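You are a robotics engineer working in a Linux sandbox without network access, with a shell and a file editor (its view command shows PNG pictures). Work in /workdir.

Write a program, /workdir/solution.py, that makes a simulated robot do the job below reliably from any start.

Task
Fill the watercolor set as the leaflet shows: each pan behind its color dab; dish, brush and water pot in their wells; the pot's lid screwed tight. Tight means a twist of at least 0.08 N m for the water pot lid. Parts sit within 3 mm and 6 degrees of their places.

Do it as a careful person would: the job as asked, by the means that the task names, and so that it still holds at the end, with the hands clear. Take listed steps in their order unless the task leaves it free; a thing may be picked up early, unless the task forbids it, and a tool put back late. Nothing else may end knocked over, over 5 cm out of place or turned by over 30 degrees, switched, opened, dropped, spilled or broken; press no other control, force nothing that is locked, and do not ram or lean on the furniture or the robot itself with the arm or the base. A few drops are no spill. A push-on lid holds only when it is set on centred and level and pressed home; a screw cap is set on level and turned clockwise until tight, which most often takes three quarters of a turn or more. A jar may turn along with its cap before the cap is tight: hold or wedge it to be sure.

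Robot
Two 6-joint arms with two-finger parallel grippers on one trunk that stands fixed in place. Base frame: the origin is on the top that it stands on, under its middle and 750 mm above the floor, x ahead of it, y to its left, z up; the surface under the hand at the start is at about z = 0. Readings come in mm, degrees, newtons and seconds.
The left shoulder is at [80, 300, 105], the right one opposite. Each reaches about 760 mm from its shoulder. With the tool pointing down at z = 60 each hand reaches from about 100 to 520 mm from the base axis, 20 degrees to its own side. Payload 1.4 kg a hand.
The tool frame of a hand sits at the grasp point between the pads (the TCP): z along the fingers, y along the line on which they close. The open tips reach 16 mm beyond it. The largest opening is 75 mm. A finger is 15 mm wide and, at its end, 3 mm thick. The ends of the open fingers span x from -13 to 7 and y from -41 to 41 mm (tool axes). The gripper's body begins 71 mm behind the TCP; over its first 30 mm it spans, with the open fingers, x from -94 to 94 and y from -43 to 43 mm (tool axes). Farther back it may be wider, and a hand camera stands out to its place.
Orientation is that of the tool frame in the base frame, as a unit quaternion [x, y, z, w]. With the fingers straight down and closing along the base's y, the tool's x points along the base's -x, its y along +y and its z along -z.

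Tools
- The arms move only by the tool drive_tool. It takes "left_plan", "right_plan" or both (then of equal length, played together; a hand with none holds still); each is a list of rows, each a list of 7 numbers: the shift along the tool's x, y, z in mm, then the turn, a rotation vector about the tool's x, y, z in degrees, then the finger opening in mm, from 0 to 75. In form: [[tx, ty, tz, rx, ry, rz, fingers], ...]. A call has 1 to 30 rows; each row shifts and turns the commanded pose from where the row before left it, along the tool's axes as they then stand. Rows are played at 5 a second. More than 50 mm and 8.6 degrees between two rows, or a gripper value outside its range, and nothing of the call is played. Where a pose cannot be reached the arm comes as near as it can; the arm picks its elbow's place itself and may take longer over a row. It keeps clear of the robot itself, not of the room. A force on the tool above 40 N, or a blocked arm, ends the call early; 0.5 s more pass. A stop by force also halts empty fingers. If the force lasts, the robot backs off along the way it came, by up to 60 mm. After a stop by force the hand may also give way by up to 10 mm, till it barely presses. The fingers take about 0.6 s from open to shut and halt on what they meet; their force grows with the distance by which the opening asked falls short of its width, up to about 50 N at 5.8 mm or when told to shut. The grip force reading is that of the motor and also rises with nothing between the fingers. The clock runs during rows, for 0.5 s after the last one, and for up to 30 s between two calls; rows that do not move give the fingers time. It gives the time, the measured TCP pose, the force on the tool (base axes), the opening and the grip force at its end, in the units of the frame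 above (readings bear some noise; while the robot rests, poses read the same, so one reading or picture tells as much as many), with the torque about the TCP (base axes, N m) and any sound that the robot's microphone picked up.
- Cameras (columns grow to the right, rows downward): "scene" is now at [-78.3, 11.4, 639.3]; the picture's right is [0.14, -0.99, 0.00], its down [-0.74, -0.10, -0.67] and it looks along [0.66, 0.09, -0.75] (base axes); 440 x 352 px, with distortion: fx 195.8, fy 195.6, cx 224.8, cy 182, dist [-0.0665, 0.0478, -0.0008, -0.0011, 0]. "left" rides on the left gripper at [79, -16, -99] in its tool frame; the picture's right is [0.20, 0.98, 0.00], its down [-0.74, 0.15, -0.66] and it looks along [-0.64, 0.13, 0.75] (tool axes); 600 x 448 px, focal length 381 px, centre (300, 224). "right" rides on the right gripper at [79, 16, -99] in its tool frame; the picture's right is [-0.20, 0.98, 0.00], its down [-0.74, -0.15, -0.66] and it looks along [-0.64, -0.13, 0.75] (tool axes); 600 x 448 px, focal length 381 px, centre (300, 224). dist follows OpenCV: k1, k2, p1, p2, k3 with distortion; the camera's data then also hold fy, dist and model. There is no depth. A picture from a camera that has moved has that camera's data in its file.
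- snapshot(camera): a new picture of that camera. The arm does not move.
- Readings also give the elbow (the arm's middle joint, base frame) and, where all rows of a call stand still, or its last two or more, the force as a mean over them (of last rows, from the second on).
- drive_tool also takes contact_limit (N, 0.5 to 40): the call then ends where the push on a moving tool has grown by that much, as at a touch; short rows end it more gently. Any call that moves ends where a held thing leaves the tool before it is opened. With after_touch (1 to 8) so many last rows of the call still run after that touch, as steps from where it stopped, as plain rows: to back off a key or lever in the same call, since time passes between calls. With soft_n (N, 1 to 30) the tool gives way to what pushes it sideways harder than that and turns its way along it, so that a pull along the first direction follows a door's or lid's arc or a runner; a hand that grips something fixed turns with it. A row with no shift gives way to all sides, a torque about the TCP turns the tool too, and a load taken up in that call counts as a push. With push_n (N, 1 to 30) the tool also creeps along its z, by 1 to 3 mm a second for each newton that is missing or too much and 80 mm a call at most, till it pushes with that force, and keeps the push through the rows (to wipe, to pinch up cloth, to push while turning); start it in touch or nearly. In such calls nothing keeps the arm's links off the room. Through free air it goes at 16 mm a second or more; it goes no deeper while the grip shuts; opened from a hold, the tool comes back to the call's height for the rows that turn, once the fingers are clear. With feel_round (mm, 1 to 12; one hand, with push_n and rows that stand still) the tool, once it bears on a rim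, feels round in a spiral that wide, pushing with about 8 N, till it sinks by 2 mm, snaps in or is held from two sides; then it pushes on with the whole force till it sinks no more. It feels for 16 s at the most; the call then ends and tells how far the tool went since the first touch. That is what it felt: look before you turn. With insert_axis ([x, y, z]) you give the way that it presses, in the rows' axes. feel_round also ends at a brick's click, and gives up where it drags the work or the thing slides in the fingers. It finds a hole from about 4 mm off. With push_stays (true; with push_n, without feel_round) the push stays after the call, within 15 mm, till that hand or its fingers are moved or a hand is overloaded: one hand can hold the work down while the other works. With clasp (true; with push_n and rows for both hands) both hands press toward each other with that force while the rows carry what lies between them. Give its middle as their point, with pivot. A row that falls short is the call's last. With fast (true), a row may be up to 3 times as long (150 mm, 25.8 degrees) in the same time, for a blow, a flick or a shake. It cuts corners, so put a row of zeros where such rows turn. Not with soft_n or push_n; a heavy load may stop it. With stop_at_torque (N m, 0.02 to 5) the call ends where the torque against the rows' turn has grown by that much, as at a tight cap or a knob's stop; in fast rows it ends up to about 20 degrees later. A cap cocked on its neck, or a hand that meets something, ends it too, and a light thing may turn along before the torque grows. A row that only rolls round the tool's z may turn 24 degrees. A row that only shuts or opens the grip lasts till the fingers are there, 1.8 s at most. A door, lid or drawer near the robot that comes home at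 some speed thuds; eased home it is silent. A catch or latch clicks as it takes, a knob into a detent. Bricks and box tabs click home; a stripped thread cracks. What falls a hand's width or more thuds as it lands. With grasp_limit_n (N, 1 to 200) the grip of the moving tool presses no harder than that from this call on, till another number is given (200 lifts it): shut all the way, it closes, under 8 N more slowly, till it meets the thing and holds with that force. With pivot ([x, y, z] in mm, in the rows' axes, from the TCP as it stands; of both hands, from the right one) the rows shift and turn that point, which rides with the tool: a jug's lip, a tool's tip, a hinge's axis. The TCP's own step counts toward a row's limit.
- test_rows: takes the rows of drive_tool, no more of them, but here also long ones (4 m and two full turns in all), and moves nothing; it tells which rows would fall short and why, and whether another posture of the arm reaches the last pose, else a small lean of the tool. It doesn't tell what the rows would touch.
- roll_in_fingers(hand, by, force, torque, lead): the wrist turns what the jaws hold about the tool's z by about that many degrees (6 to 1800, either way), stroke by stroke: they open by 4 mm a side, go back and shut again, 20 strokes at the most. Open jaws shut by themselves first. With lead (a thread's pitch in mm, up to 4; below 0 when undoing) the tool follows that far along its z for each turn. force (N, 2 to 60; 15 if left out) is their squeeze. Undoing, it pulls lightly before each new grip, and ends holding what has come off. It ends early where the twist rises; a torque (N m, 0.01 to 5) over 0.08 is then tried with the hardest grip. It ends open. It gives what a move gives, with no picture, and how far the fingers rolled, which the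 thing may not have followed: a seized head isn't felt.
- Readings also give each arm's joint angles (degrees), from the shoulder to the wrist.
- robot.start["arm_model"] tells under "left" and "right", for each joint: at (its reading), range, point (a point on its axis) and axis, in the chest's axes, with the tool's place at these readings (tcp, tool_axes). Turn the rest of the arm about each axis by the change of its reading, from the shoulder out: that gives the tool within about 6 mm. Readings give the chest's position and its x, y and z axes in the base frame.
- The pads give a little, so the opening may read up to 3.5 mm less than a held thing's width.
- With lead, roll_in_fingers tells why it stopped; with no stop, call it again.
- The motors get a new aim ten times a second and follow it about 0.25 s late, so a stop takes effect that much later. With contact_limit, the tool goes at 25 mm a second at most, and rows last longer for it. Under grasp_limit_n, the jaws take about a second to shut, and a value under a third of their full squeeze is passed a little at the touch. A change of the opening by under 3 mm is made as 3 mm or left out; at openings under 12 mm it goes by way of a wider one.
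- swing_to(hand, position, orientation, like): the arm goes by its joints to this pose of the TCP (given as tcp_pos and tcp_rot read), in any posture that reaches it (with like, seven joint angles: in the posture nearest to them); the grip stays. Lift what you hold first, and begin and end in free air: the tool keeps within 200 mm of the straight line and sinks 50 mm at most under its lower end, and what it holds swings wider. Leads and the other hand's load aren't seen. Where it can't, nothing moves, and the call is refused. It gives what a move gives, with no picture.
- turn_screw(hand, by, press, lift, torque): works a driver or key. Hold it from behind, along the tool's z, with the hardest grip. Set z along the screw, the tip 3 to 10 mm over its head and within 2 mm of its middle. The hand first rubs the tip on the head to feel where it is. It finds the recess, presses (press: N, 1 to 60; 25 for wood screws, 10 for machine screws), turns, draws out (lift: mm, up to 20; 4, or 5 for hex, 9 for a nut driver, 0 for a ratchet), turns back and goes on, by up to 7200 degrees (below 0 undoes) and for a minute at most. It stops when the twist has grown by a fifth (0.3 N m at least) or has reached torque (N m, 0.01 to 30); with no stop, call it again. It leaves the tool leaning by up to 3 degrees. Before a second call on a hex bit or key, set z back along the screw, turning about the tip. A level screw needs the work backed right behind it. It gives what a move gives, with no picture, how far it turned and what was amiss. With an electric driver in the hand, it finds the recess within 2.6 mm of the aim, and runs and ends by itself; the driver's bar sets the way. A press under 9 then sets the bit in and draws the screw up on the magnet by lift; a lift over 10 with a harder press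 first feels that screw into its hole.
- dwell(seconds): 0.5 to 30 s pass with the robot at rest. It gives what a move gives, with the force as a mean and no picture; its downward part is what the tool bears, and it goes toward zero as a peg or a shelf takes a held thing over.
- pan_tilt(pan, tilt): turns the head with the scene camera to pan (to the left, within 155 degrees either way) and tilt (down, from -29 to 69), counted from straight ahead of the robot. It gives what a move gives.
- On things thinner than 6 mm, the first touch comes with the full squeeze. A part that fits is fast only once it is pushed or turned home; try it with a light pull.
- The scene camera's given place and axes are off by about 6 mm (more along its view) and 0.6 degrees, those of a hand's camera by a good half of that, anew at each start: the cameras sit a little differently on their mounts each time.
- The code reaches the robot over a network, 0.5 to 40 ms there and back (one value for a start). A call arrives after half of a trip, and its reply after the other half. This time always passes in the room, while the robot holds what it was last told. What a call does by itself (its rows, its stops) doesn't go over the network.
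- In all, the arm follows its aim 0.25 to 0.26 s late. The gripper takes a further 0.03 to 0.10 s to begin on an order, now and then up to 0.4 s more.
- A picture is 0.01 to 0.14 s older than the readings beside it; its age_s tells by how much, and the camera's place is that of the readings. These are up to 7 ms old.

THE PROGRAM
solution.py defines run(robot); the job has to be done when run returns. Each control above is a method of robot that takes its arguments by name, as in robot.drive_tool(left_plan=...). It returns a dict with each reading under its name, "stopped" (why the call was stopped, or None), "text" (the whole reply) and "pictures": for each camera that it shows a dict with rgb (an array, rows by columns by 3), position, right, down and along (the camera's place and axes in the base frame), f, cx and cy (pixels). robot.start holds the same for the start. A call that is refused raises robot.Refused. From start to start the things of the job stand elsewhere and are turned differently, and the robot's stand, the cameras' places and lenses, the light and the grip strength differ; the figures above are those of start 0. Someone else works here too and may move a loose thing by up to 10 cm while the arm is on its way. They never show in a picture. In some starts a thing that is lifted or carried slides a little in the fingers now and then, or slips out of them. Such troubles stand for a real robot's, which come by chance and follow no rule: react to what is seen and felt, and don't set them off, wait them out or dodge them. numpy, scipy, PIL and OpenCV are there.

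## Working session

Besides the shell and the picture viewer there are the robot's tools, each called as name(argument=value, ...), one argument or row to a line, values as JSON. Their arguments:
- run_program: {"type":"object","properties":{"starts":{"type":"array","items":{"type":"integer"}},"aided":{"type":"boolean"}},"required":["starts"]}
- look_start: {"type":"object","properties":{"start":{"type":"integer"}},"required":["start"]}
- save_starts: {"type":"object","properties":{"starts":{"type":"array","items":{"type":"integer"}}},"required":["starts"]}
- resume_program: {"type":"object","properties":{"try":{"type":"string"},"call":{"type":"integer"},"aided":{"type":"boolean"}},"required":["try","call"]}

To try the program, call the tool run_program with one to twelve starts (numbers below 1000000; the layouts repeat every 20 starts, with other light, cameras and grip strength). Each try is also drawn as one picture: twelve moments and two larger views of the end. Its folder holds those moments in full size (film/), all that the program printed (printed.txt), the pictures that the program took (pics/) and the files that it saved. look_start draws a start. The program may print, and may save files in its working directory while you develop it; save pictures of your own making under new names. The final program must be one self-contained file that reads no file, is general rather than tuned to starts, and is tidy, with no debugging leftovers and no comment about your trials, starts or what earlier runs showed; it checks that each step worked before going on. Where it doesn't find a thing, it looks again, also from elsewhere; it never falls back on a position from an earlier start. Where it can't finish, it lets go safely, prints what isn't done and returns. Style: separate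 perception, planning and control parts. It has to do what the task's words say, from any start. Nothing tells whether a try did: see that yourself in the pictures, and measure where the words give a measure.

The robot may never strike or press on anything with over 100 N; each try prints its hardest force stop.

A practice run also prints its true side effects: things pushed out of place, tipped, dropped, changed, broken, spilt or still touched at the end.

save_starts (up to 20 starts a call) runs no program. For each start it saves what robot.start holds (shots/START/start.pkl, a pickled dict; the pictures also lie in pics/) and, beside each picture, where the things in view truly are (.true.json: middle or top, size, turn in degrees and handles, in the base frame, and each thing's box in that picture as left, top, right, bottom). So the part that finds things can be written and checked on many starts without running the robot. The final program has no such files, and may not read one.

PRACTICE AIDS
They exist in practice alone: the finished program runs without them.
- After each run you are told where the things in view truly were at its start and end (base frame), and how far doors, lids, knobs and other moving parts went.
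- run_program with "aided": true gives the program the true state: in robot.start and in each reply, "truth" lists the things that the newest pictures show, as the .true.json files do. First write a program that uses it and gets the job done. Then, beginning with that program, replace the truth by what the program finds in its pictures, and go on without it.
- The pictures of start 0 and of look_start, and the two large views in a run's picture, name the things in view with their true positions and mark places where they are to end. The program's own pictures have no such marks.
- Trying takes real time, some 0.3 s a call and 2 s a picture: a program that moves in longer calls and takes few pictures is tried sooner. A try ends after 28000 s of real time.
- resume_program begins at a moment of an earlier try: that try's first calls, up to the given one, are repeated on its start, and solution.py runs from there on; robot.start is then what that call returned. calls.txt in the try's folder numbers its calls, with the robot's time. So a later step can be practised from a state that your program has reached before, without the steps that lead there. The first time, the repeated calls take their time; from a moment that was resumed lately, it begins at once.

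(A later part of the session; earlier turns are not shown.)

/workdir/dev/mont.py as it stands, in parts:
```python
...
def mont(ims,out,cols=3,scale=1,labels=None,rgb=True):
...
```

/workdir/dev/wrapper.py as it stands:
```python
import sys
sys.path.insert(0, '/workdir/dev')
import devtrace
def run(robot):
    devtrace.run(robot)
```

run_program(
  starts=[160,161,162,163,164,165,166,167,168,169],
)

```text
start 160: the program ran to its end; ended at 735 s after 403 calls; force stops 0; side effects: none; picture: runs/032_start160/film.png
truly, at the start (base frame, mm): large watercolor pan middle [380.0, 440.0, 19.0], turned -68.0 degrees; large watercolor pan middle [300.0, -70.0, 19.0], turned -89.0 degrees; square water pot middle [290.0, -152.0, 33.0], turned 81.0 degrees; large watercolor pan middle [220.0, 310.0, 19.0], turned -99.0 degrees; large watercolor pan middle [380.0, 375.0, 19.0], turned -110.0 degrees; short wash brush middle [409.0, 120.0, 23.0], turned -90.0 degrees; large watercolor pan middle [220.0, -70.0, 19.0], turned -95.0 degrees; large watercolor pan middle [220.0, 375.0, 19.0], turned -94.0 degrees; large watercolor pan middle [363.0, -90.0, 19.0], turned 19.0 degrees; large watercolor pan middle [307.0, 302.0, 19.0], turned -143.0 degrees; small mixing dish middle [210.0, -222.0, 20.0], turned 155.0 degrees; large watercolor pan middle [312.0, 390.0, 19.0], turned -175.0 degrees; large watercolor pan middle [380.0, 310.0, 19.0], turned -76.0 degrees; water pot lid middle [309.0, -283.0, 18.0], turned 88.0 degrees; watercolor board middle [305.0, 120.0, 12.0], turned -90.0 degrees; wooden pan holder middle [285.0, 120.0, 21.0], turned -90.0 degrees
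truly, at the end (base frame, mm): large watercolor pan middle [278.0, 145.0, 31.0], turned 90.0 degrees; large watercolor pan middle [331.0, 232.0, 31.0], turned -90.0 degrees; large watercolor pan middle [330.0, 174.0, 31.0], turned -90.0 degrees; square water pot middle [323.0, 22.0, 39.0], turned 91.0 degrees; large watercolor pan middle [331.0, 145.0, 31.0], turned 90.0 degrees; large watercolor pan middle [330.0, 116.0, 31.0], turned 90.0 degrees; short wash brush middle [233.0, 161.0, 30.0], turned -90.0 degrees; large watercolor pan middle [331.0, 87.0, 31.0], turned -90.0 degrees; large watercolor pan middle [279.0, 232.0, 31.0], turned -90.0 degrees; large watercolor pan middle [279.0, 116.0, 31.0], turned 90.0 degrees; large watercolor pan middle [278.0, 203.0, 31.0], turned 90.0 degrees; large watercolor pan middle [279.0, 174.0, 31.0], turned 90.0 degrees; small mixing dish middle [254.0, 26.0, 33.0], turned 94.0 degrees; large watercolor pan middle [279.0, 87.0, 31.0], turned 90.0 degrees; large watercolor pan middle [330.0, 203.0, 31.0], turned 90.0 degrees; water pot lid middle [323.0, 22.0, 57.0], turned -92.0 degrees
pan 6 of the back row: the pan has slipped out of the fingers
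The set is filled and the lid is tight.

start 161: the program ran to its end; ended at 844 s after 443 calls; force stops 0; side effects: none; picture: runs/032_start161/film.png
truly, at the start (base frame, mm): large watercolor pan middle [380.0, 440.0, 19.0], turned -68.0 degrees; large watercolor pan middle [297.0, -80.0, 19.0], turned -10.0 degrees; square water pot middle [133.0, -145.0, 18.0], turned 126.0 degrees; large watercolor pan middle [220.0, 310.0, 19.0], turned -99.0 degrees; large watercolor pan middle [397.0, 367.0, 19.0], turned 7.0 degrees; short wash brush middle [409.0, 120.0, 23.0], turned -90.0 degrees; large watercolor pan middle [220.0, -70.0, 19.0], turned -95.0 degrees; large watercolor pan middle [220.0, 375.0, 19.0], turned -94.0 degrees; large watercolor pan middle [380.0, -70.0, 19.0], turned -110.0 degrees; large watercolor pan middle [300.0, 310.0, 19.0], turned -110.0 degrees; small mixing dish middle [174.0, -232.0, 20.0], turned -69.0 degrees; large watercolor pan middle [300.0, 375.0, 19.0], turned -102.0 degrees; large watercolor pan middle [380.0, 310.0, 19.0], turned -76.0 degrees; water pot lid middle [338.0, -310.0, 18.0], turned -13.0 degrees; watercolor board middle [305.0, 120.0, 12.0], turned -90.0 degrees; wooden pan holder middle [285.0, 120.0, 21.0], turned -90.0 degrees
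truly, at the end (base frame, mm): large watercolor pan middle [279.0, 145.0, 31.0], turned 90.0 degrees; large watercolor pan middle [331.0, 232.0, 31.0], turned -91.0 degrees; large watercolor pan middle [331.0, 174.0, 31.0], turned -90.0 degrees; square water pot middle [323.0, 22.0, 39.0], turned -179.0 degrees; large watercolor pan middle [331.0, 145.0, 31.0], turned 90.0 degrees; large watercolor pan middle [331.0, 116.0, 31.0], turned -90.0 degrees; short wash brush middle [233.0, 161.0, 29.0], turned -90.0 degrees; large watercolor pan middle [331.0, 87.0, 31.0], turned -90.0 degrees; large watercolor pan middle [279.0, 232.0, 31.0], turned -90.0 degrees; large watercolor pan middle [279.0, 116.0, 31.0], turned 89.0 degrees; large watercolor pan middle [279.0, 203.0, 31.0], turned 90.0 degrees; large watercolor pan middle [279.0, 174.0, 31.0], turned -90.0 degrees; small mixing dish middle [255.0, 26.0, 33.0], turned 6.0 degrees; large watercolor pan middle [279.0, 87.0, 31.0], turned 90.0 degrees; large watercolor pan middle [331.0, 203.0, 31.0], turned 90.0 degrees; water pot lid middle [323.0, 22.0, 57.0], turned 63.0 degrees
water pot: the water pot is not as it was seen before
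The set is filled and the lid is tight.

start 162: the program ran to its end; ended at 844 s after 424 calls; force stops 0; side effects: none; picture: runs/032_start162/film.png
truly, at the start (base frame, mm): large watercolor pan middle [339.0, 500.0, 19.0], turned 24.0 degrees; large watercolor pan middle [254.0, 503.0, 19.0], turned 114.0 degrees; large watercolor pan middle [250.0, -20.0, 19.0], turned -89.0 degrees; square water pot middle [266.0, -254.0, 33.0], turned 92.0 degrees; large watercolor pan middle [170.0, 360.0, 19.0], turned -99.0 degrees; large watercolor pan middle [330.0, 425.0, 19.0], turned -110.0 degrees; short wash brush middle [359.0, 170.0, 23.0], turned -90.0 degrees; large watercolor pan middle [178.0, -20.0, 19.0], turned -140.0 degrees; large watercolor pan middle [170.0, 425.0, 19.0], turned -94.0 degrees; large watercolor pan middle [170.0, 490.0, 19.0], turned -83.0 degrees; large watercolor pan middle [330.0, -20.0, 19.0], turned -110.0 degrees; large watercolor pan middle [250.0, 360.0, 19.0], turned -110.0 degrees; small mixing dish middle [97.0, -138.0, 14.0], turned 85.0 degrees; large watercolor pan middle [250.0, 425.0, 19.0], turned -102.0 degrees; large watercolor pan middle [330.0, 360.0, 19.0], turned -76.0 degrees; water pot lid middle [242.0, -110.0, 18.0], turned 173.0 degrees
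truly, at the end (base frame, mm): large watercolor pan middle [229.0, 195.0, 31.0], turned -90.0 degrees; large watercolor pan middle [281.0, 282.0, 31.0], turned 90.0 degrees; large watercolor pan middle [281.0, 223.0, 31.0], turned -90.0 degrees; square water pot middle [273.0, 72.0, 39.0], turned 91.0 degrees; large watercolor pan middle [281.0, 195.0, 31.0], turned 90.0 degrees; large watercolor pan middle [281.0, 166.0, 31.0], turned 90.0 degrees; short wash brush middle [183.0, 211.0, 29.0], turned -90.0 degrees; large watercolor pan middle [281.0, 137.0, 31.0], turned -90.0 degrees; large watercolor pan middle [229.0, 282.0, 31.0], turned -90.0 degrees; large watercolor pan middle [229.0, 166.0, 31.0], turned 90.0 degrees; large watercolor pan middle [229.0, 253.0, 31.0], turned -90.0 degrees; large watercolor pan middle [229.0, 223.0, 31.0], turned 90.0 degrees; small mixing dish middle [205.0, 75.0, 33.0], turned 24.0 degrees; large watercolor pan middle [228.0, 137.0, 31.0], turned 90.0 degrees; large watercolor pan middle [281.0, 252.0, 31.0], turned 90.0 degrees; water pot lid middle [273.0, 72.0, 57.0], turned -51.0 degrees
water pot: the water pot is not as it was seen before
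The set is filled and the lid is tight.

start 163: the program ran to its end; ended at 844 s after 429 calls; force stops 0; side effects: none; picture: runs/032_start163/film.png
truly, at the start (base frame, mm): large watercolor pan middle [379.0, 427.0, 19.0], turned -146.0 degrees; large watercolor pan middle [318.0, -74.0, 19.0], turned 86.0 degrees; square water pot middle [362.0, -140.0, 33.0], turned -82.0 degrees; large watercolor pan middle [220.0, 310.0, 19.0], turned -99.0 degrees; large watercolor pan middle [362.0, 373.0, 19.0], turned 11.0 degrees; short wash brush middle [409.0, 120.0, 23.0], turned -90.0 degrees; large watercolor pan middle [220.0, -70.0, 19.0], turned -95.0 degrees; large watercolor pan middle [220.0, 375.0, 19.0], turned -94.0 degrees; large watercolor pan middle [380.0, -70.0, 19.0], turned -110.0 degrees; large watercolor pan middle [300.0, 310.0, 19.0], turned -110.0 degrees; small mixing dish middle [166.0, -181.0, 18.0], turned 42.0 degrees; large watercolor pan middle [300.0, 375.0, 19.0], turned -102.0 degrees; large watercolor pan middle [370.0, 321.0, 19.0], turned -27.0 degrees; water pot lid middle [371.0, -274.0, 18.0], turned -111.0 degrees; watercolor board middle [305.0, 120.0, 12.0], turned -90.0 degrees; wooden pan holder middle [285.0, 120.0, 21.0], turned -90.0 degrees
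truly, at the end (base frame, mm): large watercolor pan middle [279.0, 145.0, 31.0], turned 90.0 degrees; large watercolor pan middle [331.0, 232.0, 31.0], turned -91.0 degrees; large watercolor pan middle [331.0, 174.0, 31.0], turned 90.0 degrees; square water pot middle [323.0, 22.0, 39.0], turned -89.0 degrees; large watercolor pan middle [331.0, 145.0, 31.0], turned 90.0 degrees; large watercolor pan middle [331.0, 116.0, 31.0], turned -90.0 degrees; short wash brush middle [233.0, 161.0, 29.0], turned -90.0 degrees; large watercolor pan middle [331.0, 87.0, 31.0], turned -90.0 degrees; large watercolor pan middle [280.0, 232.0, 31.0], turned -90.0 degrees; large watercolor pan middle [279.0, 115.0, 31.0], turned 90.0 degrees; large watercolor pan middle [279.0, 203.0, 31.0], turned 90.0 degrees; large watercolor pan middle [279.0, 174.0, 31.0], turned -90.0 degrees; small mixing dish middle [255.0, 26.0, 33.0], turned 164.0 degrees; large watercolor pan middle [279.0, 87.0, 31.0], turned 90.0 degrees; large watercolor pan middle [331.0, 202.0, 31.0], turned -90.0 degrees; water pot lid middle [323.0, 22.0, 57.0], turned -53.0 degrees
The set is filled and the lid is tight.

start 164: the program ran to its end; ended at 806 s after 454 calls; force stops 0; side effects: none; picture: runs/032_start164/film.png
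truly, at the start (base frame, mm): large watercolor pan middle [372.0, 435.0, 19.0], turned 149.0 degrees; large watercolor pan middle [300.0, -70.0, 19.0], turned -89.0 degrees; square water pot middle [294.0, -148.0, 33.0], turned 56.0 degrees; large watercolor pan middle [220.0, 310.0, 19.0], turned -99.0 degrees; large watercolor pan middle [380.0, 375.0, 19.0], turned -110.0 degrees; short wash brush middle [409.0, 120.0, 23.0], turned -90.0 degrees; large watercolor pan middle [220.0, -70.0, 19.0], turned -95.0 degrees; large watercolor pan middle [220.0, 375.0, 19.0], turned -94.0 degrees; large watercolor pan middle [380.0, -70.0, 19.0], turned -110.0 degrees; large watercolor pan middle [300.0, 310.0, 19.0], turned -110.0 degrees; small mixing dish middle [211.0, -214.0, 20.0], turned -48.0 degrees; large watercolor pan middle [300.0, 375.0, 19.0], turned -102.0 degrees; large watercolor pan middle [380.0, 310.0, 19.0], turned -76.0 degrees; water pot lid middle [357.0, -276.0, 18.0], turned 15.0 degrees; watercolor set leaflet middle [566.0, 193.0, 133.0], turned -93.0 degrees; watercolor board middle [305.0, 120.0, 12.0], turned -90.0 degrees
truly, at the end (base frame, mm): large watercolor pan middle [279.0, 145.0, 31.0], turned 90.0 degrees; large watercolor pan middle [331.0, 232.0, 31.0], turned -90.0 degrees; large watercolor pan middle [331.0, 174.0, 31.0], turned -90.0 degrees; square water pot middle [323.0, 22.0, 39.0], turned 1.0 degrees; large watercolor pan middle [331.0, 144.0, 31.0], turned 90.0 degrees; large watercolor pan middle [331.0, 116.0, 31.0], turned 90.0 degrees; short wash brush middle [233.0, 159.0, 29.0], turned -90.0 degrees; large watercolor pan middle [331.0, 87.0, 31.0], turned -90.0 degrees; large watercolor pan middle [279.0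, 232.0, 31.0], turned -90.0 degrees; large watercolor pan middle [278.0, 115.0, 31.0], turned 90.0 degrees; large watercolor pan middle [279.0, 202.0, 31.0], turned -90.0 degrees; large watercolor pan middle [279.0, 174.0, 31.0], turned 90.0 degrees; small mixing dish middle [254.0, 26.0, 33.0], turned 88.0 degrees; large watercolor pan middle [279.0, 87.0, 31.0], turned 90.0 degrees; large watercolor pan middle [331.0, 202.0, 31.0], turned 90.0 degrees; water pot lid middle [323.0, 22.0, 57.0], turned -174.0 degrees
pan 2 of the front row: the left arm cannot reach there
freeing the hand: the left arm cannot reach there
The set is filled and the lid is tight.

start 165: the program ran to its end; ended at 792 s after 426 calls; force stops 0; side effects: none; picture: runs/032_start165/film.png
truly, at the start (base frame, mm): large watercolor pan middle [380.0, 440.0, 19.0], turned -68.0 degrees; large watercolor pan middle [315.0, 426.0, 19.0], turned -39.0 degrees; large watercolor pan middle [300.0, -70.0, 19.0], turned -89.0 degrees; square water pot middle [314.0, -134.0, 33.0], turned 87.0 degrees; large watercolor pan middle [220.0, 310.0, 19.0], turned -99.0 degrees; large watercolor pan middle [380.0, 375.0, 19.0], turned -110.0 degrees; short wash brush middle [409.0, 120.0, 23.0], turned -90.0 degrees; large watercolor pan middle [220.0, -70.0, 19.0], turned -95.0 degrees; large watercolor pan middle [220.0, 375.0, 19.0], turned -94.0 degrees; large watercolor pan middle [380.0, -70.0, 19.0], turned -110.0 degrees; large watercolor pan middle [300.0, 310.0, 19.0], turned -110.0 degrees; small mixing dish middle [205.0, -216.0, 20.0], turned 36.0 degrees; large watercolor pan middle [300.0, 375.0, 19.0], turned -102.0 degrees; large watercolor pan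 middle [380.0, 310.0, 19.0], turned -76.0 degrees; water pot lid middle [322.0, -326.0, 15.0], turned -39.0 degrees; watercolor board middle [305.0, 120.0, 12.0], turned -90.0 degrees
truly, at the end (base frame, mm): large watercolor pan middle [279.0, 145.0, 31.0], turned 90.0 degrees; large watercolor pan middle [331.0, 232.0, 31.0], turned -90.0 degrees; large watercolor pan middle [331.0, 173.0, 31.0], turned -90.0 degrees; square water pot middle [323.0, 22.0, 39.0], turned -179.0 degrees; large watercolor pan middle [331.0, 144.0, 31.0], turned 90.0 degrees; large watercolor pan middle [330.0, 116.0, 31.0], turned 90.0 degrees; short wash brush middle [233.0, 161.0, 29.0], turned -90.0 degrees; large watercolor pan middle [331.0, 86.0, 31.0], turned -90.0 degrees; large watercolor pan middle [279.0, 232.0, 31.0], turned -90.0 degrees; large watercolor pan middle [279.0, 116.0, 31.0], turned 90.0 degrees; large watercolor pan middle [279.0, 203.0, 31.0], turned 90.0 degrees; large watercolor pan middle [279.0, 174.0, 31.0], turned -90.0 degrees; small mixing dish middle [254.0, 26.0, 33.0], turned 96.0 degrees; large watercolor pan middle [279.0, 86.0, 31.0], turned 90.0 degrees; large watercolor pan middle [331.0, 203.0, 31.0], turned 90.0 degrees; water pot lid middle [323.0, 22.0, 57.0], turned -63.0 degrees
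lid: the lid is not as it was seen before
The set is filled and the lid is tight.

start 166: the program ran to its end; ended at 827 s after 438 calls; force stops 0; side effects: none; picture: runs/032_start166/film.png
truly, at the start (base frame, mm): large watercolor pan middle [380.0, 440.0, 19.0], turned -68.0 degrees; large watercolor pan middle [300.0, -70.0, 19.0], turned -89.0 degrees; square water pot middle [372.0, -198.0, 33.0], turned 180.0 degrees; large watercolor pan middle [220.0, 310.0, 19.0], turned -99.0 degrees; large watercolor pan middle [375.0, 358.0, 19.0], turned -19.0 degrees; short wash brush middle [409.0, 120.0, 23.0], turned -90.0 degrees; large watercolor pan middle [220.0, -70.0, 19.0], turned -95.0 degrees; large watercolor pan middle [220.0, 375.0, 19.0], turned -94.0 degrees; large watercolor pan middle [393.0, -53.0, 19.0], turned 43.0 degrees; large watercolor pan middle [300.0, 310.0, 19.0], turned -110.0 degrees; small mixing dish middle [155.0, -224.0, 15.0], turned 19.0 degrees; large watercolor pan middle [300.0, 375.0, 19.0], turned -102.0 degrees; large watercolor pan middle [380.0, 310.0, 19.0], turned -76.0 degrees; water pot lid middle [377.0, -260.0, 18.0], turned 87.0 degrees; watercolor set leaflet middle [565.0, 134.0, 133.0], turned -89.0 degrees; watercolor board middle [305.0, 120.0, 12.0], turned -90.0 degrees
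truly, at the end (base frame, mm): large watercolor pan middle [279.0, 144.0, 31.0], turned 90.0 degrees; large watercolor pan middle [331.0, 232.0, 31.0], turned -90.0 degrees; large watercolor pan middle [331.0, 174.0, 31.0], turned -90.0 degrees; square water pot middle [323.0, 22.0, 39.0], turned 91.0 degrees; large watercolor pan middle [331.0, 145.0, 31.0], turned 90.0 degrees; large watercolor pan middle [331.0, 116.0, 31.0], turned -90.0 degrees; short wash brush middle [233.0, 159.0, 29.0], turned -90.0 degrees; large watercolor pan middle [330.0, 87.0, 31.0], turned -90.0 degrees; large watercolor pan middle [279.0, 232.0, 31.0], turned -90.0 degrees; large watercolor pan middle [278.0, 115.0, 31.0], turned 90.0 degrees; large watercolor pan middle [279.0, 203.0, 31.0], turned 90.0 degrees; large watercolor pan middle [279.0, 174.0, 31.0], turned -90.0 degrees; small mixing dish middle [255.0, 26.0, 33.0], turned 164.0 degrees; large watercolor pan middle [278.0, 87.0, 31.0], turned 90.0 degrees; large watercolor pan middle [331.0, 202.0, 31.0], turned 90.0 degrees; water pot lid middle [323.0, 22.0, 57.0], turned 130.0 degrees
dish: the dish has slipped out of the fingers
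lid: the lid has slipped out of the fingers
The set is filled and the lid is tight.

start 167: the program ran to its end; ended at 828 s after 434 calls; force stops 0; side effects: none; picture: runs/032_start167/film.png
truly, at the start (base frame, mm): large watercolor pan middle [330.0, 540.0, 19.0], turned -68.0 degrees; large watercolor pan middle [250.0, 540.0, 19.0], turned -77.0 degrees; large watercolor pan middle [250.0, 30.0, 19.0], turned -89.0 degrees; square water pot middle [258.0, -124.0, 33.0], turned -95.0 degrees; large watercolor pan middle [170.0, 410.0, 19.0], turned -99.0 degrees; large watercolor pan middle [322.0, 488.0, 19.0], turned -75.0 degrees; short wash brush middle [359.0, 220.0, 23.0], turned -90.0 degrees; large watercolor pan middle [162.0, 45.0, 19.0], turned 50.0 degrees; large watercolor pan middle [170.0, 475.0, 19.0], turned -94.0 degrees; large watercolor pan middle [170.0, 540.0, 19.0], turned -83.0 degrees; large watercolor pan middle [330.0, 30.0, 19.0], turned -110.0 degrees; large watercolor pan middle [250.0, 410.0, 19.0], turned -110.0 degrees; small mixing dish middle [146.0, -90.0, 20.0], turned -12.0 degrees; large watercolor pan middle [250.0, 475.0, 19.0], turned -102.0 degrees; large watercolor pan middle [330.0, 410.0, 19.0], turned -76.0 degrees; water pot lid middle [286.0, -192.0, 18.0], turned 15.0 degrees
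truly, at the end (base frame, mm): large watercolor pan middle [229.0, 245.0, 31.0], turned 90.0 degrees; large watercolor pan middle [281.0, 332.0, 31.0], turned -90.0 degrees; large watercolor pan middle [281.0, 274.0, 31.0], turned 90.0 degrees; square water pot middle [272.0, 122.0, 39.0], turned -90.0 degrees; large watercolor pan middle [281.0, 245.0, 31.0], turned 90.0 degrees; large watercolor pan middle [281.0, 216.0, 31.0], turned 90.0 degrees; short wash brush middle [183.0, 261.0, 29.0], turned -91.0 degrees; large watercolor pan middle [281.0, 187.0, 31.0], turned 90.0 degrees; large watercolor pan middle [230.0, 332.0, 31.0], turned -90.0 degrees; large watercolor pan middle [229.0, 216.0, 31.0], turned 90.0 degrees; large watercolor pan middle [229.0, 303.0, 31.0], turned -90.0 degrees; large watercolor pan middle [229.0, 274.0, 31.0], turned 90.0 degrees; small mixing dish middle [205.0, 126.0, 33.0], turned -10.0 degrees; large watercolor pan middle [229.0, 187.0, 31.0], turned 90.0 degrees; large watercolor pan middle [281.0, 303.0, 31.0], turned 90.0 degrees; water pot lid middle [272.0, 122.0, 57.0], turned -165.0 degrees
pan 3 of the back row: the pan has slipped out of the fingers
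pan 6 of the front row: the pan has slipped out of the fingers
The set is filled and the lid is tight.

start 168: the program ran to its end; ended at 1274 s after 659 calls; force stops 0; side effects: none; picture: runs/032_start168/film.png
truly, at the start (base frame, mm): large watercolor pan middle [394.0, 439.0, 19.0], turned 101.0 degrees; large watercolor pan middle [316.0, -70.0, 19.0], turned -20.0 degrees; square water pot middle [319.0, -301.0, 33.0], turned 34.0 degrees; large watercolor pan middle [220.0, 310.0, 19.0], turned -99.0 degrees; large watercolor pan middle [380.0, 375.0, 19.0], turned -110.0 degrees; short wash brush middle [409.0, 120.0, 23.0], turned -90.0 degrees; large watercolor pan middle [220.0, -70.0, 19.0], turned -95.0 degrees; large watercolor pan middle [220.0, 375.0, 19.0], turned -94.0 degrees; large watercolor pan middle [380.0, -70.0, 19.0], turned -110.0 degrees; large watercolor pan middle [300.0, 310.0, 19.0], turned -110.0 degrees; small mixing dish middle [167.0, -184.0, 19.0], turned -170.0 degrees; large watercolor pan middle [300.0, 375.0, 19.0], turned -102.0 degrees; large watercolor pan middle [380.0, 310.0, 19.0], turned -76.0 degrees; water pot lid middle [266.0, -140.0, 18.0], turned -129.0 degrees; watercolor board middle [305.0, 120.0, 12.0], turned -90.0 degrees; wooden pan holder middle [285.0, 120.0, 21.0], turned -90.0 degrees
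truly, at the end (base frame, mm): large watercolor pan middle [279.0, 145.0, 31.0], turned -90.0 degrees; large watercolor pan middle [331.0, 232.0, 31.0], turned -90.0 degrees; large watercolor pan middle [331.0, 174.0, 31.0], turned -90.0 degrees; square water pot middle [323.0, 22.0, 39.0], turned 1.0 degrees; large watercolor pan middle [331.0, 145.0, 31.0], turned 90.0 degrees; large watercolor pan middle [331.0, 116.0, 31.0], turned 90.0 degrees; short wash brush middle [234.0, 161.0, 29.0], turned -90.0 degrees; large watercolor pan middle [331.0, 87.0, 31.0], turned -90.0 degrees; large watercolor pan middle [280.0, 232.0, 31.0], turned -90.0 degrees; large watercolor pan middle [279.0, 116.0, 31.0], turned 90.0 degrees; large watercolor pan middle [279.0, 203.0, 31.0], turned 90.0 degrees; large watercolor pan middle [279.0, 174.0, 31.0], turned 90.0 degrees; small mixing dish middle [255.0, 26.0, 33.0], turned -24.0 degrees; large watercolor pan middle [279.0, 87.0, 31.0], turned 90.0 degrees; large watercolor pan middle [331.0, 202.0, 31.0], turned 90.0 degrees; water pot lid middle [323.0, 22.0, 57.0], turned 128.0 degrees
brush: the fingers missed the brush
brush: the fingers missed the brush
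brush: the fingers missed the brush
brush: the brush is not as it was seen before
brush: the fingers missed the brush
brush: the fingers missed the brush
brush: the brush is not as it was seen before
brush: the brush is not as it was seen before
brush: the brush is not as it was seen before
brush: the brush is not as it was seen before
brush: the brush is not as it was seen before
brush: the brush is not as it was seen before
brush: the brush is not as it was seen before
brush: the fingers missed the brush
brush: the fingers missed the brush
brush: the fingers missed the brush
brush: the fingers missed the brush
brush: the fingers missed the brush
brush: the brush is not as it was seen before
brush: the brush is not as it was seen before
brush: the brush is not as it was seen before
brush: the brush is not as it was seen before
brush: the brush is not as it was seen before
brush: the brush is not as it was seen before
brush: the brush is not as it was seen before
The set is filled and the lid is tight.

start 169: the program ran to its end; ended at 765 s after 403 calls; force stops 0; side effects: none; picture: runs/032_start169/film.png
truly, at the start (base frame, mm): large watercolor pan middle [380.0, 440.0, 19.0], turned -68.0 degrees; large watercolor pan middle [300.0, -70.0, 19.0], turned -89.0 degrees; square water pot middle [319.0, -288.0, 33.0], turned -101.0 degrees; large watercolor pan middle [220.0, 310.0, 19.0], turned -99.0 degrees; large watercolor pan middle [380.0, 375.0, 19.0], turned -110.0 degrees; short wash brush middle [409.0, 120.0, 23.0], turned -90.0 degrees; large watercolor pan middle [220.0, -70.0, 19.0], turned -95.0 degrees; large watercolor pan middle [220.0, 375.0, 19.0], turned -94.0 degrees; large watercolor pan middle [380.0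, -70.0, 19.0], turned -110.0 degrees; large watercolor pan middle [300.0, 310.0, 19.0], turned -110.0 degrees; small mixing dish middle [237.0, -288.0, 20.0], turned -59.0 degrees; large watercolor pan middle [300.0, 375.0, 19.0], turned -102.0 degrees; large watercolor pan middle [380.0, 310.0, 19.0], turned -76.0 degrees; water pot lid middle [225.0, -129.0, 18.0], turned 36.0 degrees; watercolor board middle [305.0, 120.0, 12.0], turned -90.0 degrees; wooden pan holder middle [285.0, 120.0, 21.0], turned -90.0 degrees
truly, at the end (base frame, mm): large watercolor pan middle [279.0, 145.0, 31.0], turned 90.0 degrees; large watercolor pan middle [331.0, 232.0, 31.0], turned 90.0 degrees; large watercolor pan middle [331.0, 174.0, 31.0], turned -90.0 degrees; square water pot middle [323.0, 22.0, 39.0], turned -179.0 degrees; large watercolor pan middle [331.0, 145.0, 31.0], turned 90.0 degrees; large watercolor pan middle [330.0, 116.0, 31.0], turned 90.0 degrees; short wash brush middle [233.0, 161.0, 30.0], turned -90.0 degrees; large watercolor pan middle [331.0, 87.0, 31.0], turned -90.0 degrees; large watercolor pan middle [279.0, 232.0, 31.0], turned -90.0 degrees; large watercolor pan middle [278.0, 116.0, 31.0], turned 90.0 degrees; large watercolor pan middle [279.0, 203.0, 31.0], turned 90.0 degrees; large watercolor pan middle [278.0, 174.0, 31.0], turned -90.0 degrees; small mixing dish middle [254.0, 26.0, 33.0], turned 61.0 degrees; large watercolor pan middle [278.0, 87.0, 31.0], turned 90.0 degrees; large watercolor pan middle [330.0, 203.0, 31.0], turned 90.0 degrees; water pot lid middle [323.0, 22.0, 57.0], turned -174.0 degrees
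The set is filled and the lid is tight.
```

View /workdir/runs/032_start168/film.png

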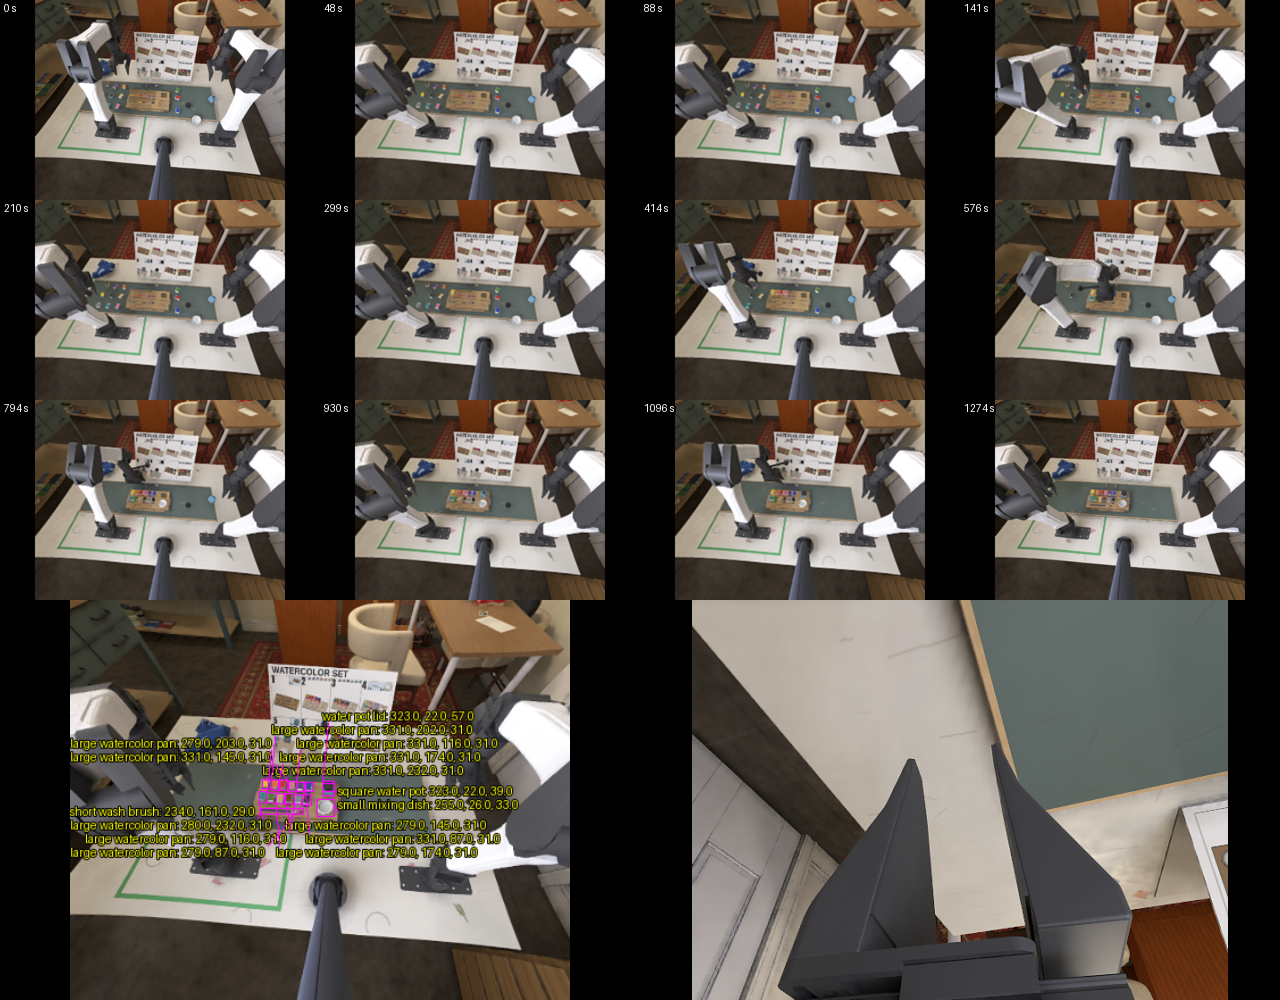

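```bash
cd /workdir; sed -n 1,3p runs/032_start168/calls.txt | cut -c1-300; ls runs/032_start168/pics | grep png | tr '\n' ' ' | cut -c1-200; ls runs/032_start168/pics | grep -c png; grep -n "grasp_limit" runs/032_start168/calls.txt | cut -c1-150 | tail -32
```

```text
1 1.8 s drive_tool
2 2.7 s drive_tool
3 2.7 s snapshot
000_left.png 000_right.png 000_scene.png 003_left.png 005_left.png 007_left.png 012_right.png 014_right.png 016_right.png 020_left.png 023_left.png 026_left.png 028_left.png 031_left.png 036_right.png
194
```

```bash
cd /workdir/dev; cat mont.py; ls ../runs/032_start168/pics/*.png | xargs -n1 basename | tr '\n' ' ' | cut -c1200-2900; sed -n 335,400p ../runs/032_start168/calls.txt | tr '\n' ';'
```

```text
import sys,cv2,numpy as np
def mont(ims,out,cols=3,scale=1,labels=None,rgb=True):
    o=[]
    for i,im in enumerate(ims):
        im=cv2.resize(np.ascontiguousarray(im),None,fx=scale,fy=scale,interpolation=cv2.INTER_CUBIC if scale>1 else cv2.INTER_AREA)
        if im.ndim==2: im=np.dstack([im]*3)
        cv2.putText(im,str(labels[i] if labels else i),(4,18),0,0.6,(255,255,0),2); o.append(im)
    H=max(i.shape[0] for i in o);W=max(i.shape[1] for i in o)
    o=[np.pad(i,((0,H-i.shape[0]),(0,W-i.shape[1]),(0,0))) for i in o]
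    while len(o)%cols: o.append(np.zeros_like(o[0]))
    m=np.vstack([np.hstack(o[i:i+cols]) for i in range(0,len(o),cols)])
    cv2.imwrite(out,m[:,:,::-1] if rgb else m)
308_left.png 312_left.png 314_left.png 318_left.png 325_left.png 329_left.png 334_left.png 337_left.png 344_left.png 350_left.png 354_left.png 357_left.png 366_left.png 371_left.png 375_left.png 378_left.png 387_left.png 392_left.png 396_left.png 399_right.png 408_right.png 413_right.png 417_right.png 422_left.png 430_left.png 432_left.png 439_left.png 442_left.png 452_left.png 454_left.png 456_left.png 458_left.png 460_left.png 462_left.png 469_left.png 471_left.png 481_left.png 483_left.png 485_left.png 487_left.png 489_left.png 491_left.png 493_left.png 495_left.png 497_left.png 500_left.png 502_left.png 504_left.png 506_left.png 509_right.png 517_right.png 521_right.png 525_right.png 530_left.png 538_left.png 542_left.png 544_left.png 548_left.png 550_left.png 578_left.png 580_left.png 582_left.png 585_left.png 587_left.png 589_left.png 591_left.png 599_left.png 601_left.png 603_left.png 612_left.png 614_left.png 617_left.png 624_left.png 626_left.png 628_left.png 636_left.png 638_left.png 640_left.png 650_left.png 652_left.png 655_left.png 657_left.png 659_left.png 661_left.png 663_left.png 665_left.png 667_left.png 669_left.png 671_left.png 673_left.png 675_left.png 677_left.png 679_left.png 681_left.png 683_left.png 686_left.png 688_left.png 690_left.png 700_left.png 706_left.png 708_left.png 710_left.png 712_left.png 714_left.png 
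335 669.7 s drive_tool;336 671.0 s drive_tool;337 671.9 s drive_tool;338 674.6 s drive_tool;339 675.6 s drive_tool;340 679.6 s drive_tool;341 683.3 s drive_tool;342 683.3 s snapshot;343 685.2 s drive_tool;344 686.1 s drive_tool;345 687.1 s drive_tool;346 691.0 s drive_tool;347 691.0 s snapshot;348 695.0 s drive_tool;349 696.2 s drive_tool;350 697.1 s drive_tool;351 697.1 s snapshot;352 701.9 s drive_tool;353 705.3 s drive_tool;354 705.3 s snapshot;355 711.4 s drive_tool;356 712.3 s drive_tool;357 713.7 s drive_tool;358 714.6 s drive_tool;359 716.9 s drive_tool;360 717.9 s drive_tool;361 723.1 s drive_tool;362 723.1 s snapshot;363 725.9 s drive_tool;364 726.8 s drive_tool;365 727.7 s drive_tool;366 730.9 s drive_tool;367 730.9 s snapshot;368 733.3 s drive_tool;369 734.4 s drive_tool;370 735.1 s drive_tool;371 735.1 s snapshot;372 743.5 s drive_tool;373 748.0 s drive_tool;374 752.6 s drive_tool;375 752.6 s snapshot;376 754.7 s drive_tool;377 756.0 s drive_tool;378 756.9 s drive_tool;379 758.8 s drive_tool;380 759.7 s drive_tool;381 760.9 s drive_tool;382 765.3 s drive_tool;383 765.3 s snapshot;384 770.8 s drive_tool;385 770.8 s snapshot;386 772.0 s drive_tool;387 773.3 s drive_tool;388 775.2 s drive_tool;389 776.1 s drive_tool;390 777.2 s drive_tool;391 779.8 s drive_tool;392 779.9 s snapshot;393 786.2 s drive_tool;394 790.9 s drive_tool;395 790.9 s snapshot;396 793.5 s drive_tool;397 794.9 s drive_tool;398 795.8 s drive_tool;399 796.7 s drive_tool;400 798.6 s drive_tool;
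```

```bash
cd /workdir/dev; python3 - <<'E'
from mont import *
ks=[422,430,432,439,442,452,454,456,458,460,462,469]
mont([cv2.imread(f'../runs/032_start168/pics/{k}_left.png') for k in ks],'../v/a.png',3,0.8,ks,rgb=False)
E
```

```text
(no output)
```

View /workdir/v/a.png

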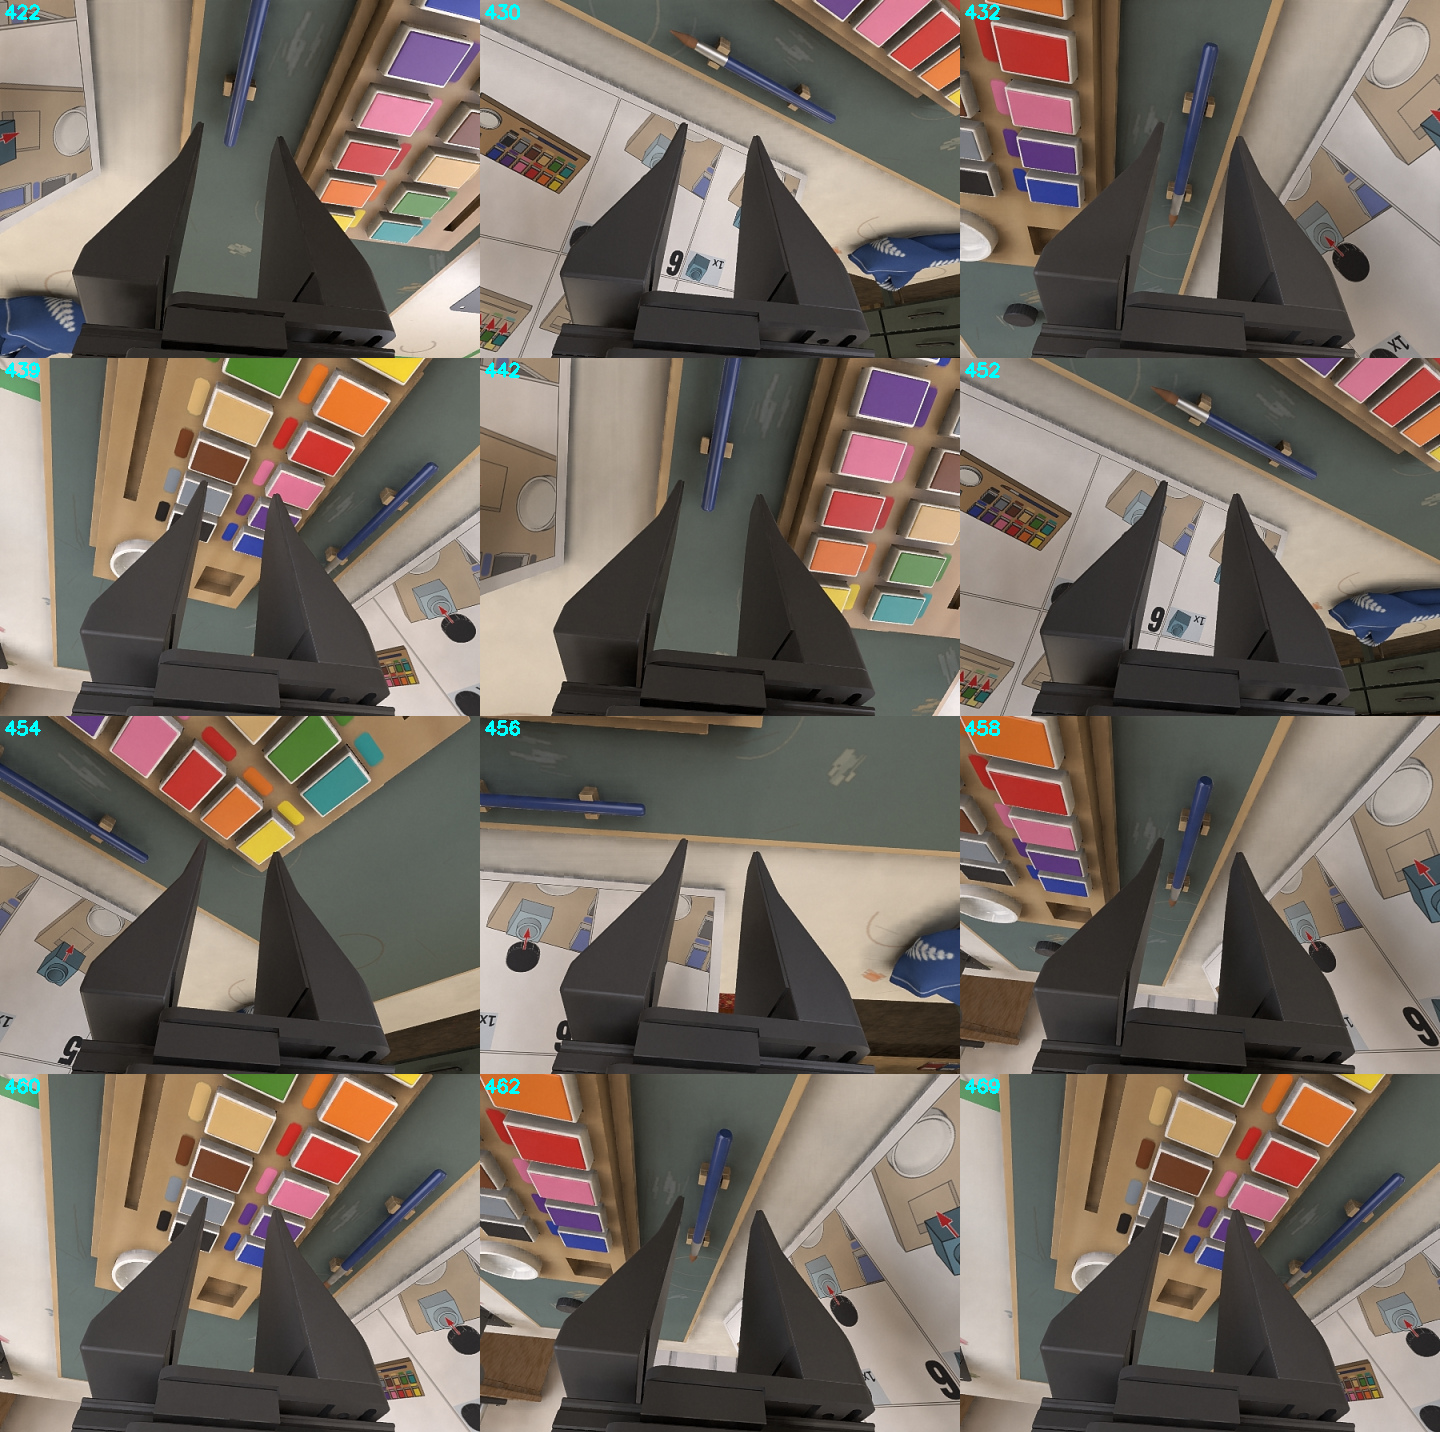

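```bash
cd /workdir; cp dev/wrapper.py solution.py; cat dev/cfg.py
```

```text
import sol
def main(robot): sol.run(robot)
```

run_program(
  starts=[168,164],
  aided=true,
)

```text
start 168: the program ran to its end; ended at 1074 s after 582 calls; force stops 0; side effects: none; picture: runs/033_start168/film.png
truly, at the start (base frame, mm): large watercolor pan middle [394.0, 439.0, 19.0], turned 101.0 degrees; large watercolor pan middle [316.0, -70.0, 19.0], turned -20.0 degrees; square water pot middle [319.0, -301.0, 33.0], turned 34.0 degrees; large watercolor pan middle [220.0, 310.0, 19.0], turned -99.0 degrees; large watercolor pan middle [380.0, 375.0, 19.0], turned -110.0 degrees; short wash brush middle [409.0, 120.0, 23.0], turned -90.0 degrees; large watercolor pan middle [220.0, -70.0, 19.0], turned -95.0 degrees; large watercolor pan middle [220.0, 375.0, 19.0], turned -94.0 degrees; large watercolor pan middle [380.0, -70.0, 19.0], turned -110.0 degrees; large watercolor pan middle [300.0, 310.0, 19.0], turned -110.0 degrees; small mixing dish middle [167.0, -184.0, 19.0], turned -170.0 degrees; large watercolor pan middle [300.0, 375.0, 19.0], turned -102.0 degrees; large watercolor pan middle [380.0, 310.0, 19.0], turned -76.0 degrees; water pot lid middle [266.0, -140.0, 18.0], turned -129.0 degrees; watercolor board middle [305.0, 120.0, 12.0], turned -90.0 degrees; wooden pan holder middle [285.0, 120.0, 21.0], turned -90.0 degrees
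truly, at the end (base frame, mm): large watercolor pan middle [279.0, 145.0, 31.0], turned -90.0 degrees; large watercolor pan middle [331.0, 232.0, 31.0], turned -91.0 degrees; large watercolor pan middle [331.0, 174.0, 31.0], turned -90.0 degrees; square water pot middle [323.0, 22.0, 39.0], turned 1.0 degrees; large watercolor pan middle [331.0, 145.0, 31.0], turned 90.0 degrees; large watercolor pan middle [331.0, 116.0, 31.0], turned 90.0 degrees; short wash brush middle [233.0, 203.0, 33.0], turned 90.0 degrees; large watercolor pan middle [331.0, 87.0, 31.0], turned -90.0 degrees; large watercolor pan middle [280.0, 232.0, 31.0], turned -90.0 degrees; large watercolor pan middle [279.0, 116.0, 31.0], turned 90.0 degrees; large watercolor pan middle [280.0, 203.0, 31.0], turned 90.0 degrees; large watercolor pan middle [279.0, 174.0, 31.0], turned 90.0 degrees; small mixing dish middle [255.0, 26.0, 33.0], turned -33.0 degrees; large watercolor pan middle [279.0, 87.0, 31.0], turned 90.0 degrees; large watercolor pan middle [331.0, 203.0, 31.0], turned 90.0 degrees; water pot lid middle [323.0, 22.0, 57.0], turned -69.0 degrees
brush: the fingers missed the brush
brush: the fingers missed the brush
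brush: the fingers missed the brush
brush: the fingers missed the brush
brush: the fingers missed the brush
brush: the brush is not as it was seen before
brush: the brush is not as it was seen before
brush: the brush is not as it was seen before
brush: the brush is not as it was seen before
brush: the brush is not as it was seen before
brush: the brush is not as it was seen before
brush: the brush is not as it was seen before
lid: the left arm cannot reach there
brush: the fingers missed the brush
brush: the fingers missed the brush
brush: the fingers missed the brush
The set is filled and the lid is tight.

start 164: the program ran to its end; ended at 780 s after 438 calls; force stops 0; side effects: none; picture: runs/033_start164/film.png
truly, at the start (base frame, mm): large watercolor pan middle [372.0, 435.0, 19.0], turned 149.0 degrees; large watercolor pan middle [300.0, -70.0, 19.0], turned -89.0 degrees; square water pot middle [294.0, -148.0, 33.0], turned 56.0 degrees; large watercolor pan middle [220.0, 310.0, 19.0], turned -99.0 degrees; large watercolor pan middle [380.0, 375.0, 19.0], turned -110.0 degrees; short wash brush middle [409.0, 120.0, 23.0], turned -90.0 degrees; large watercolor pan middle [220.0, -70.0, 19.0], turned -95.0 degrees; large watercolor pan middle [220.0, 375.0, 19.0], turned -94.0 degrees; large watercolor pan middle [380.0, -70.0, 19.0], turned -110.0 degrees; large watercolor pan middle [300.0, 310.0, 19.0], turned -110.0 degrees; small mixing dish middle [211.0, -214.0, 20.0], turned -48.0 degrees; large watercolor pan middle [300.0, 375.0, 19.0], turned -102.0 degrees; large watercolor pan middle [380.0, 310.0, 19.0], turned -76.0 degrees; water pot lid middle [357.0, -276.0, 18.0], turned 15.0 degrees; watercolor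 set leaflet middle [566.0, 193.0, 133.0], turned -93.0 degrees; watercolor board middle [305.0, 120.0, 12.0], turned -90.0 degrees
truly, at the end (base frame, mm): large watercolor pan middle [279.0, 145.0, 31.0], turned 90.0 degrees; large watercolor pan middle [331.0, 232.0, 31.0], turned -90.0 degrees; large watercolor pan middle [331.0, 173.0, 31.0], turned -90.0 degrees; square water pot middle [323.0, 22.0, 39.0], turned 1.0 degrees; large watercolor pan middle [331.0, 145.0, 31.0], turned 90.0 degrees; large watercolor pan middle [330.0, 116.0, 31.0], turned 90.0 degrees; short wash brush middle [233.0, 161.0, 30.0], turned -90.0 degrees; large watercolor pan middle [331.0, 87.0, 31.0], turned -90.0 degrees; large watercolor pan middle [279.0, 232.0, 31.0], turned -90.0 degrees; large watercolor pan middle [278.0, 115.0, 31.0], turned 90.0 degrees; large watercolor pan middle [278.0, 203.0, 31.0], turned 90.0 degrees; large watercolor pan middle [279.0, 173.0, 31.0], turned 90.0 degrees; small mixing dish middle [254.0, 25.0, 33.0], turned 89.0 degrees; large watercolor pan middle [278.0, 87.0, 31.0], turned 90.0 degrees; large watercolor pan middle [331.0, 202.0, 31.0], turned 90.0 degrees; water pot lid middle [323.0, 22.0, 57.0], turned -171.0 degrees
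The set is filled and the lid is tight.
```

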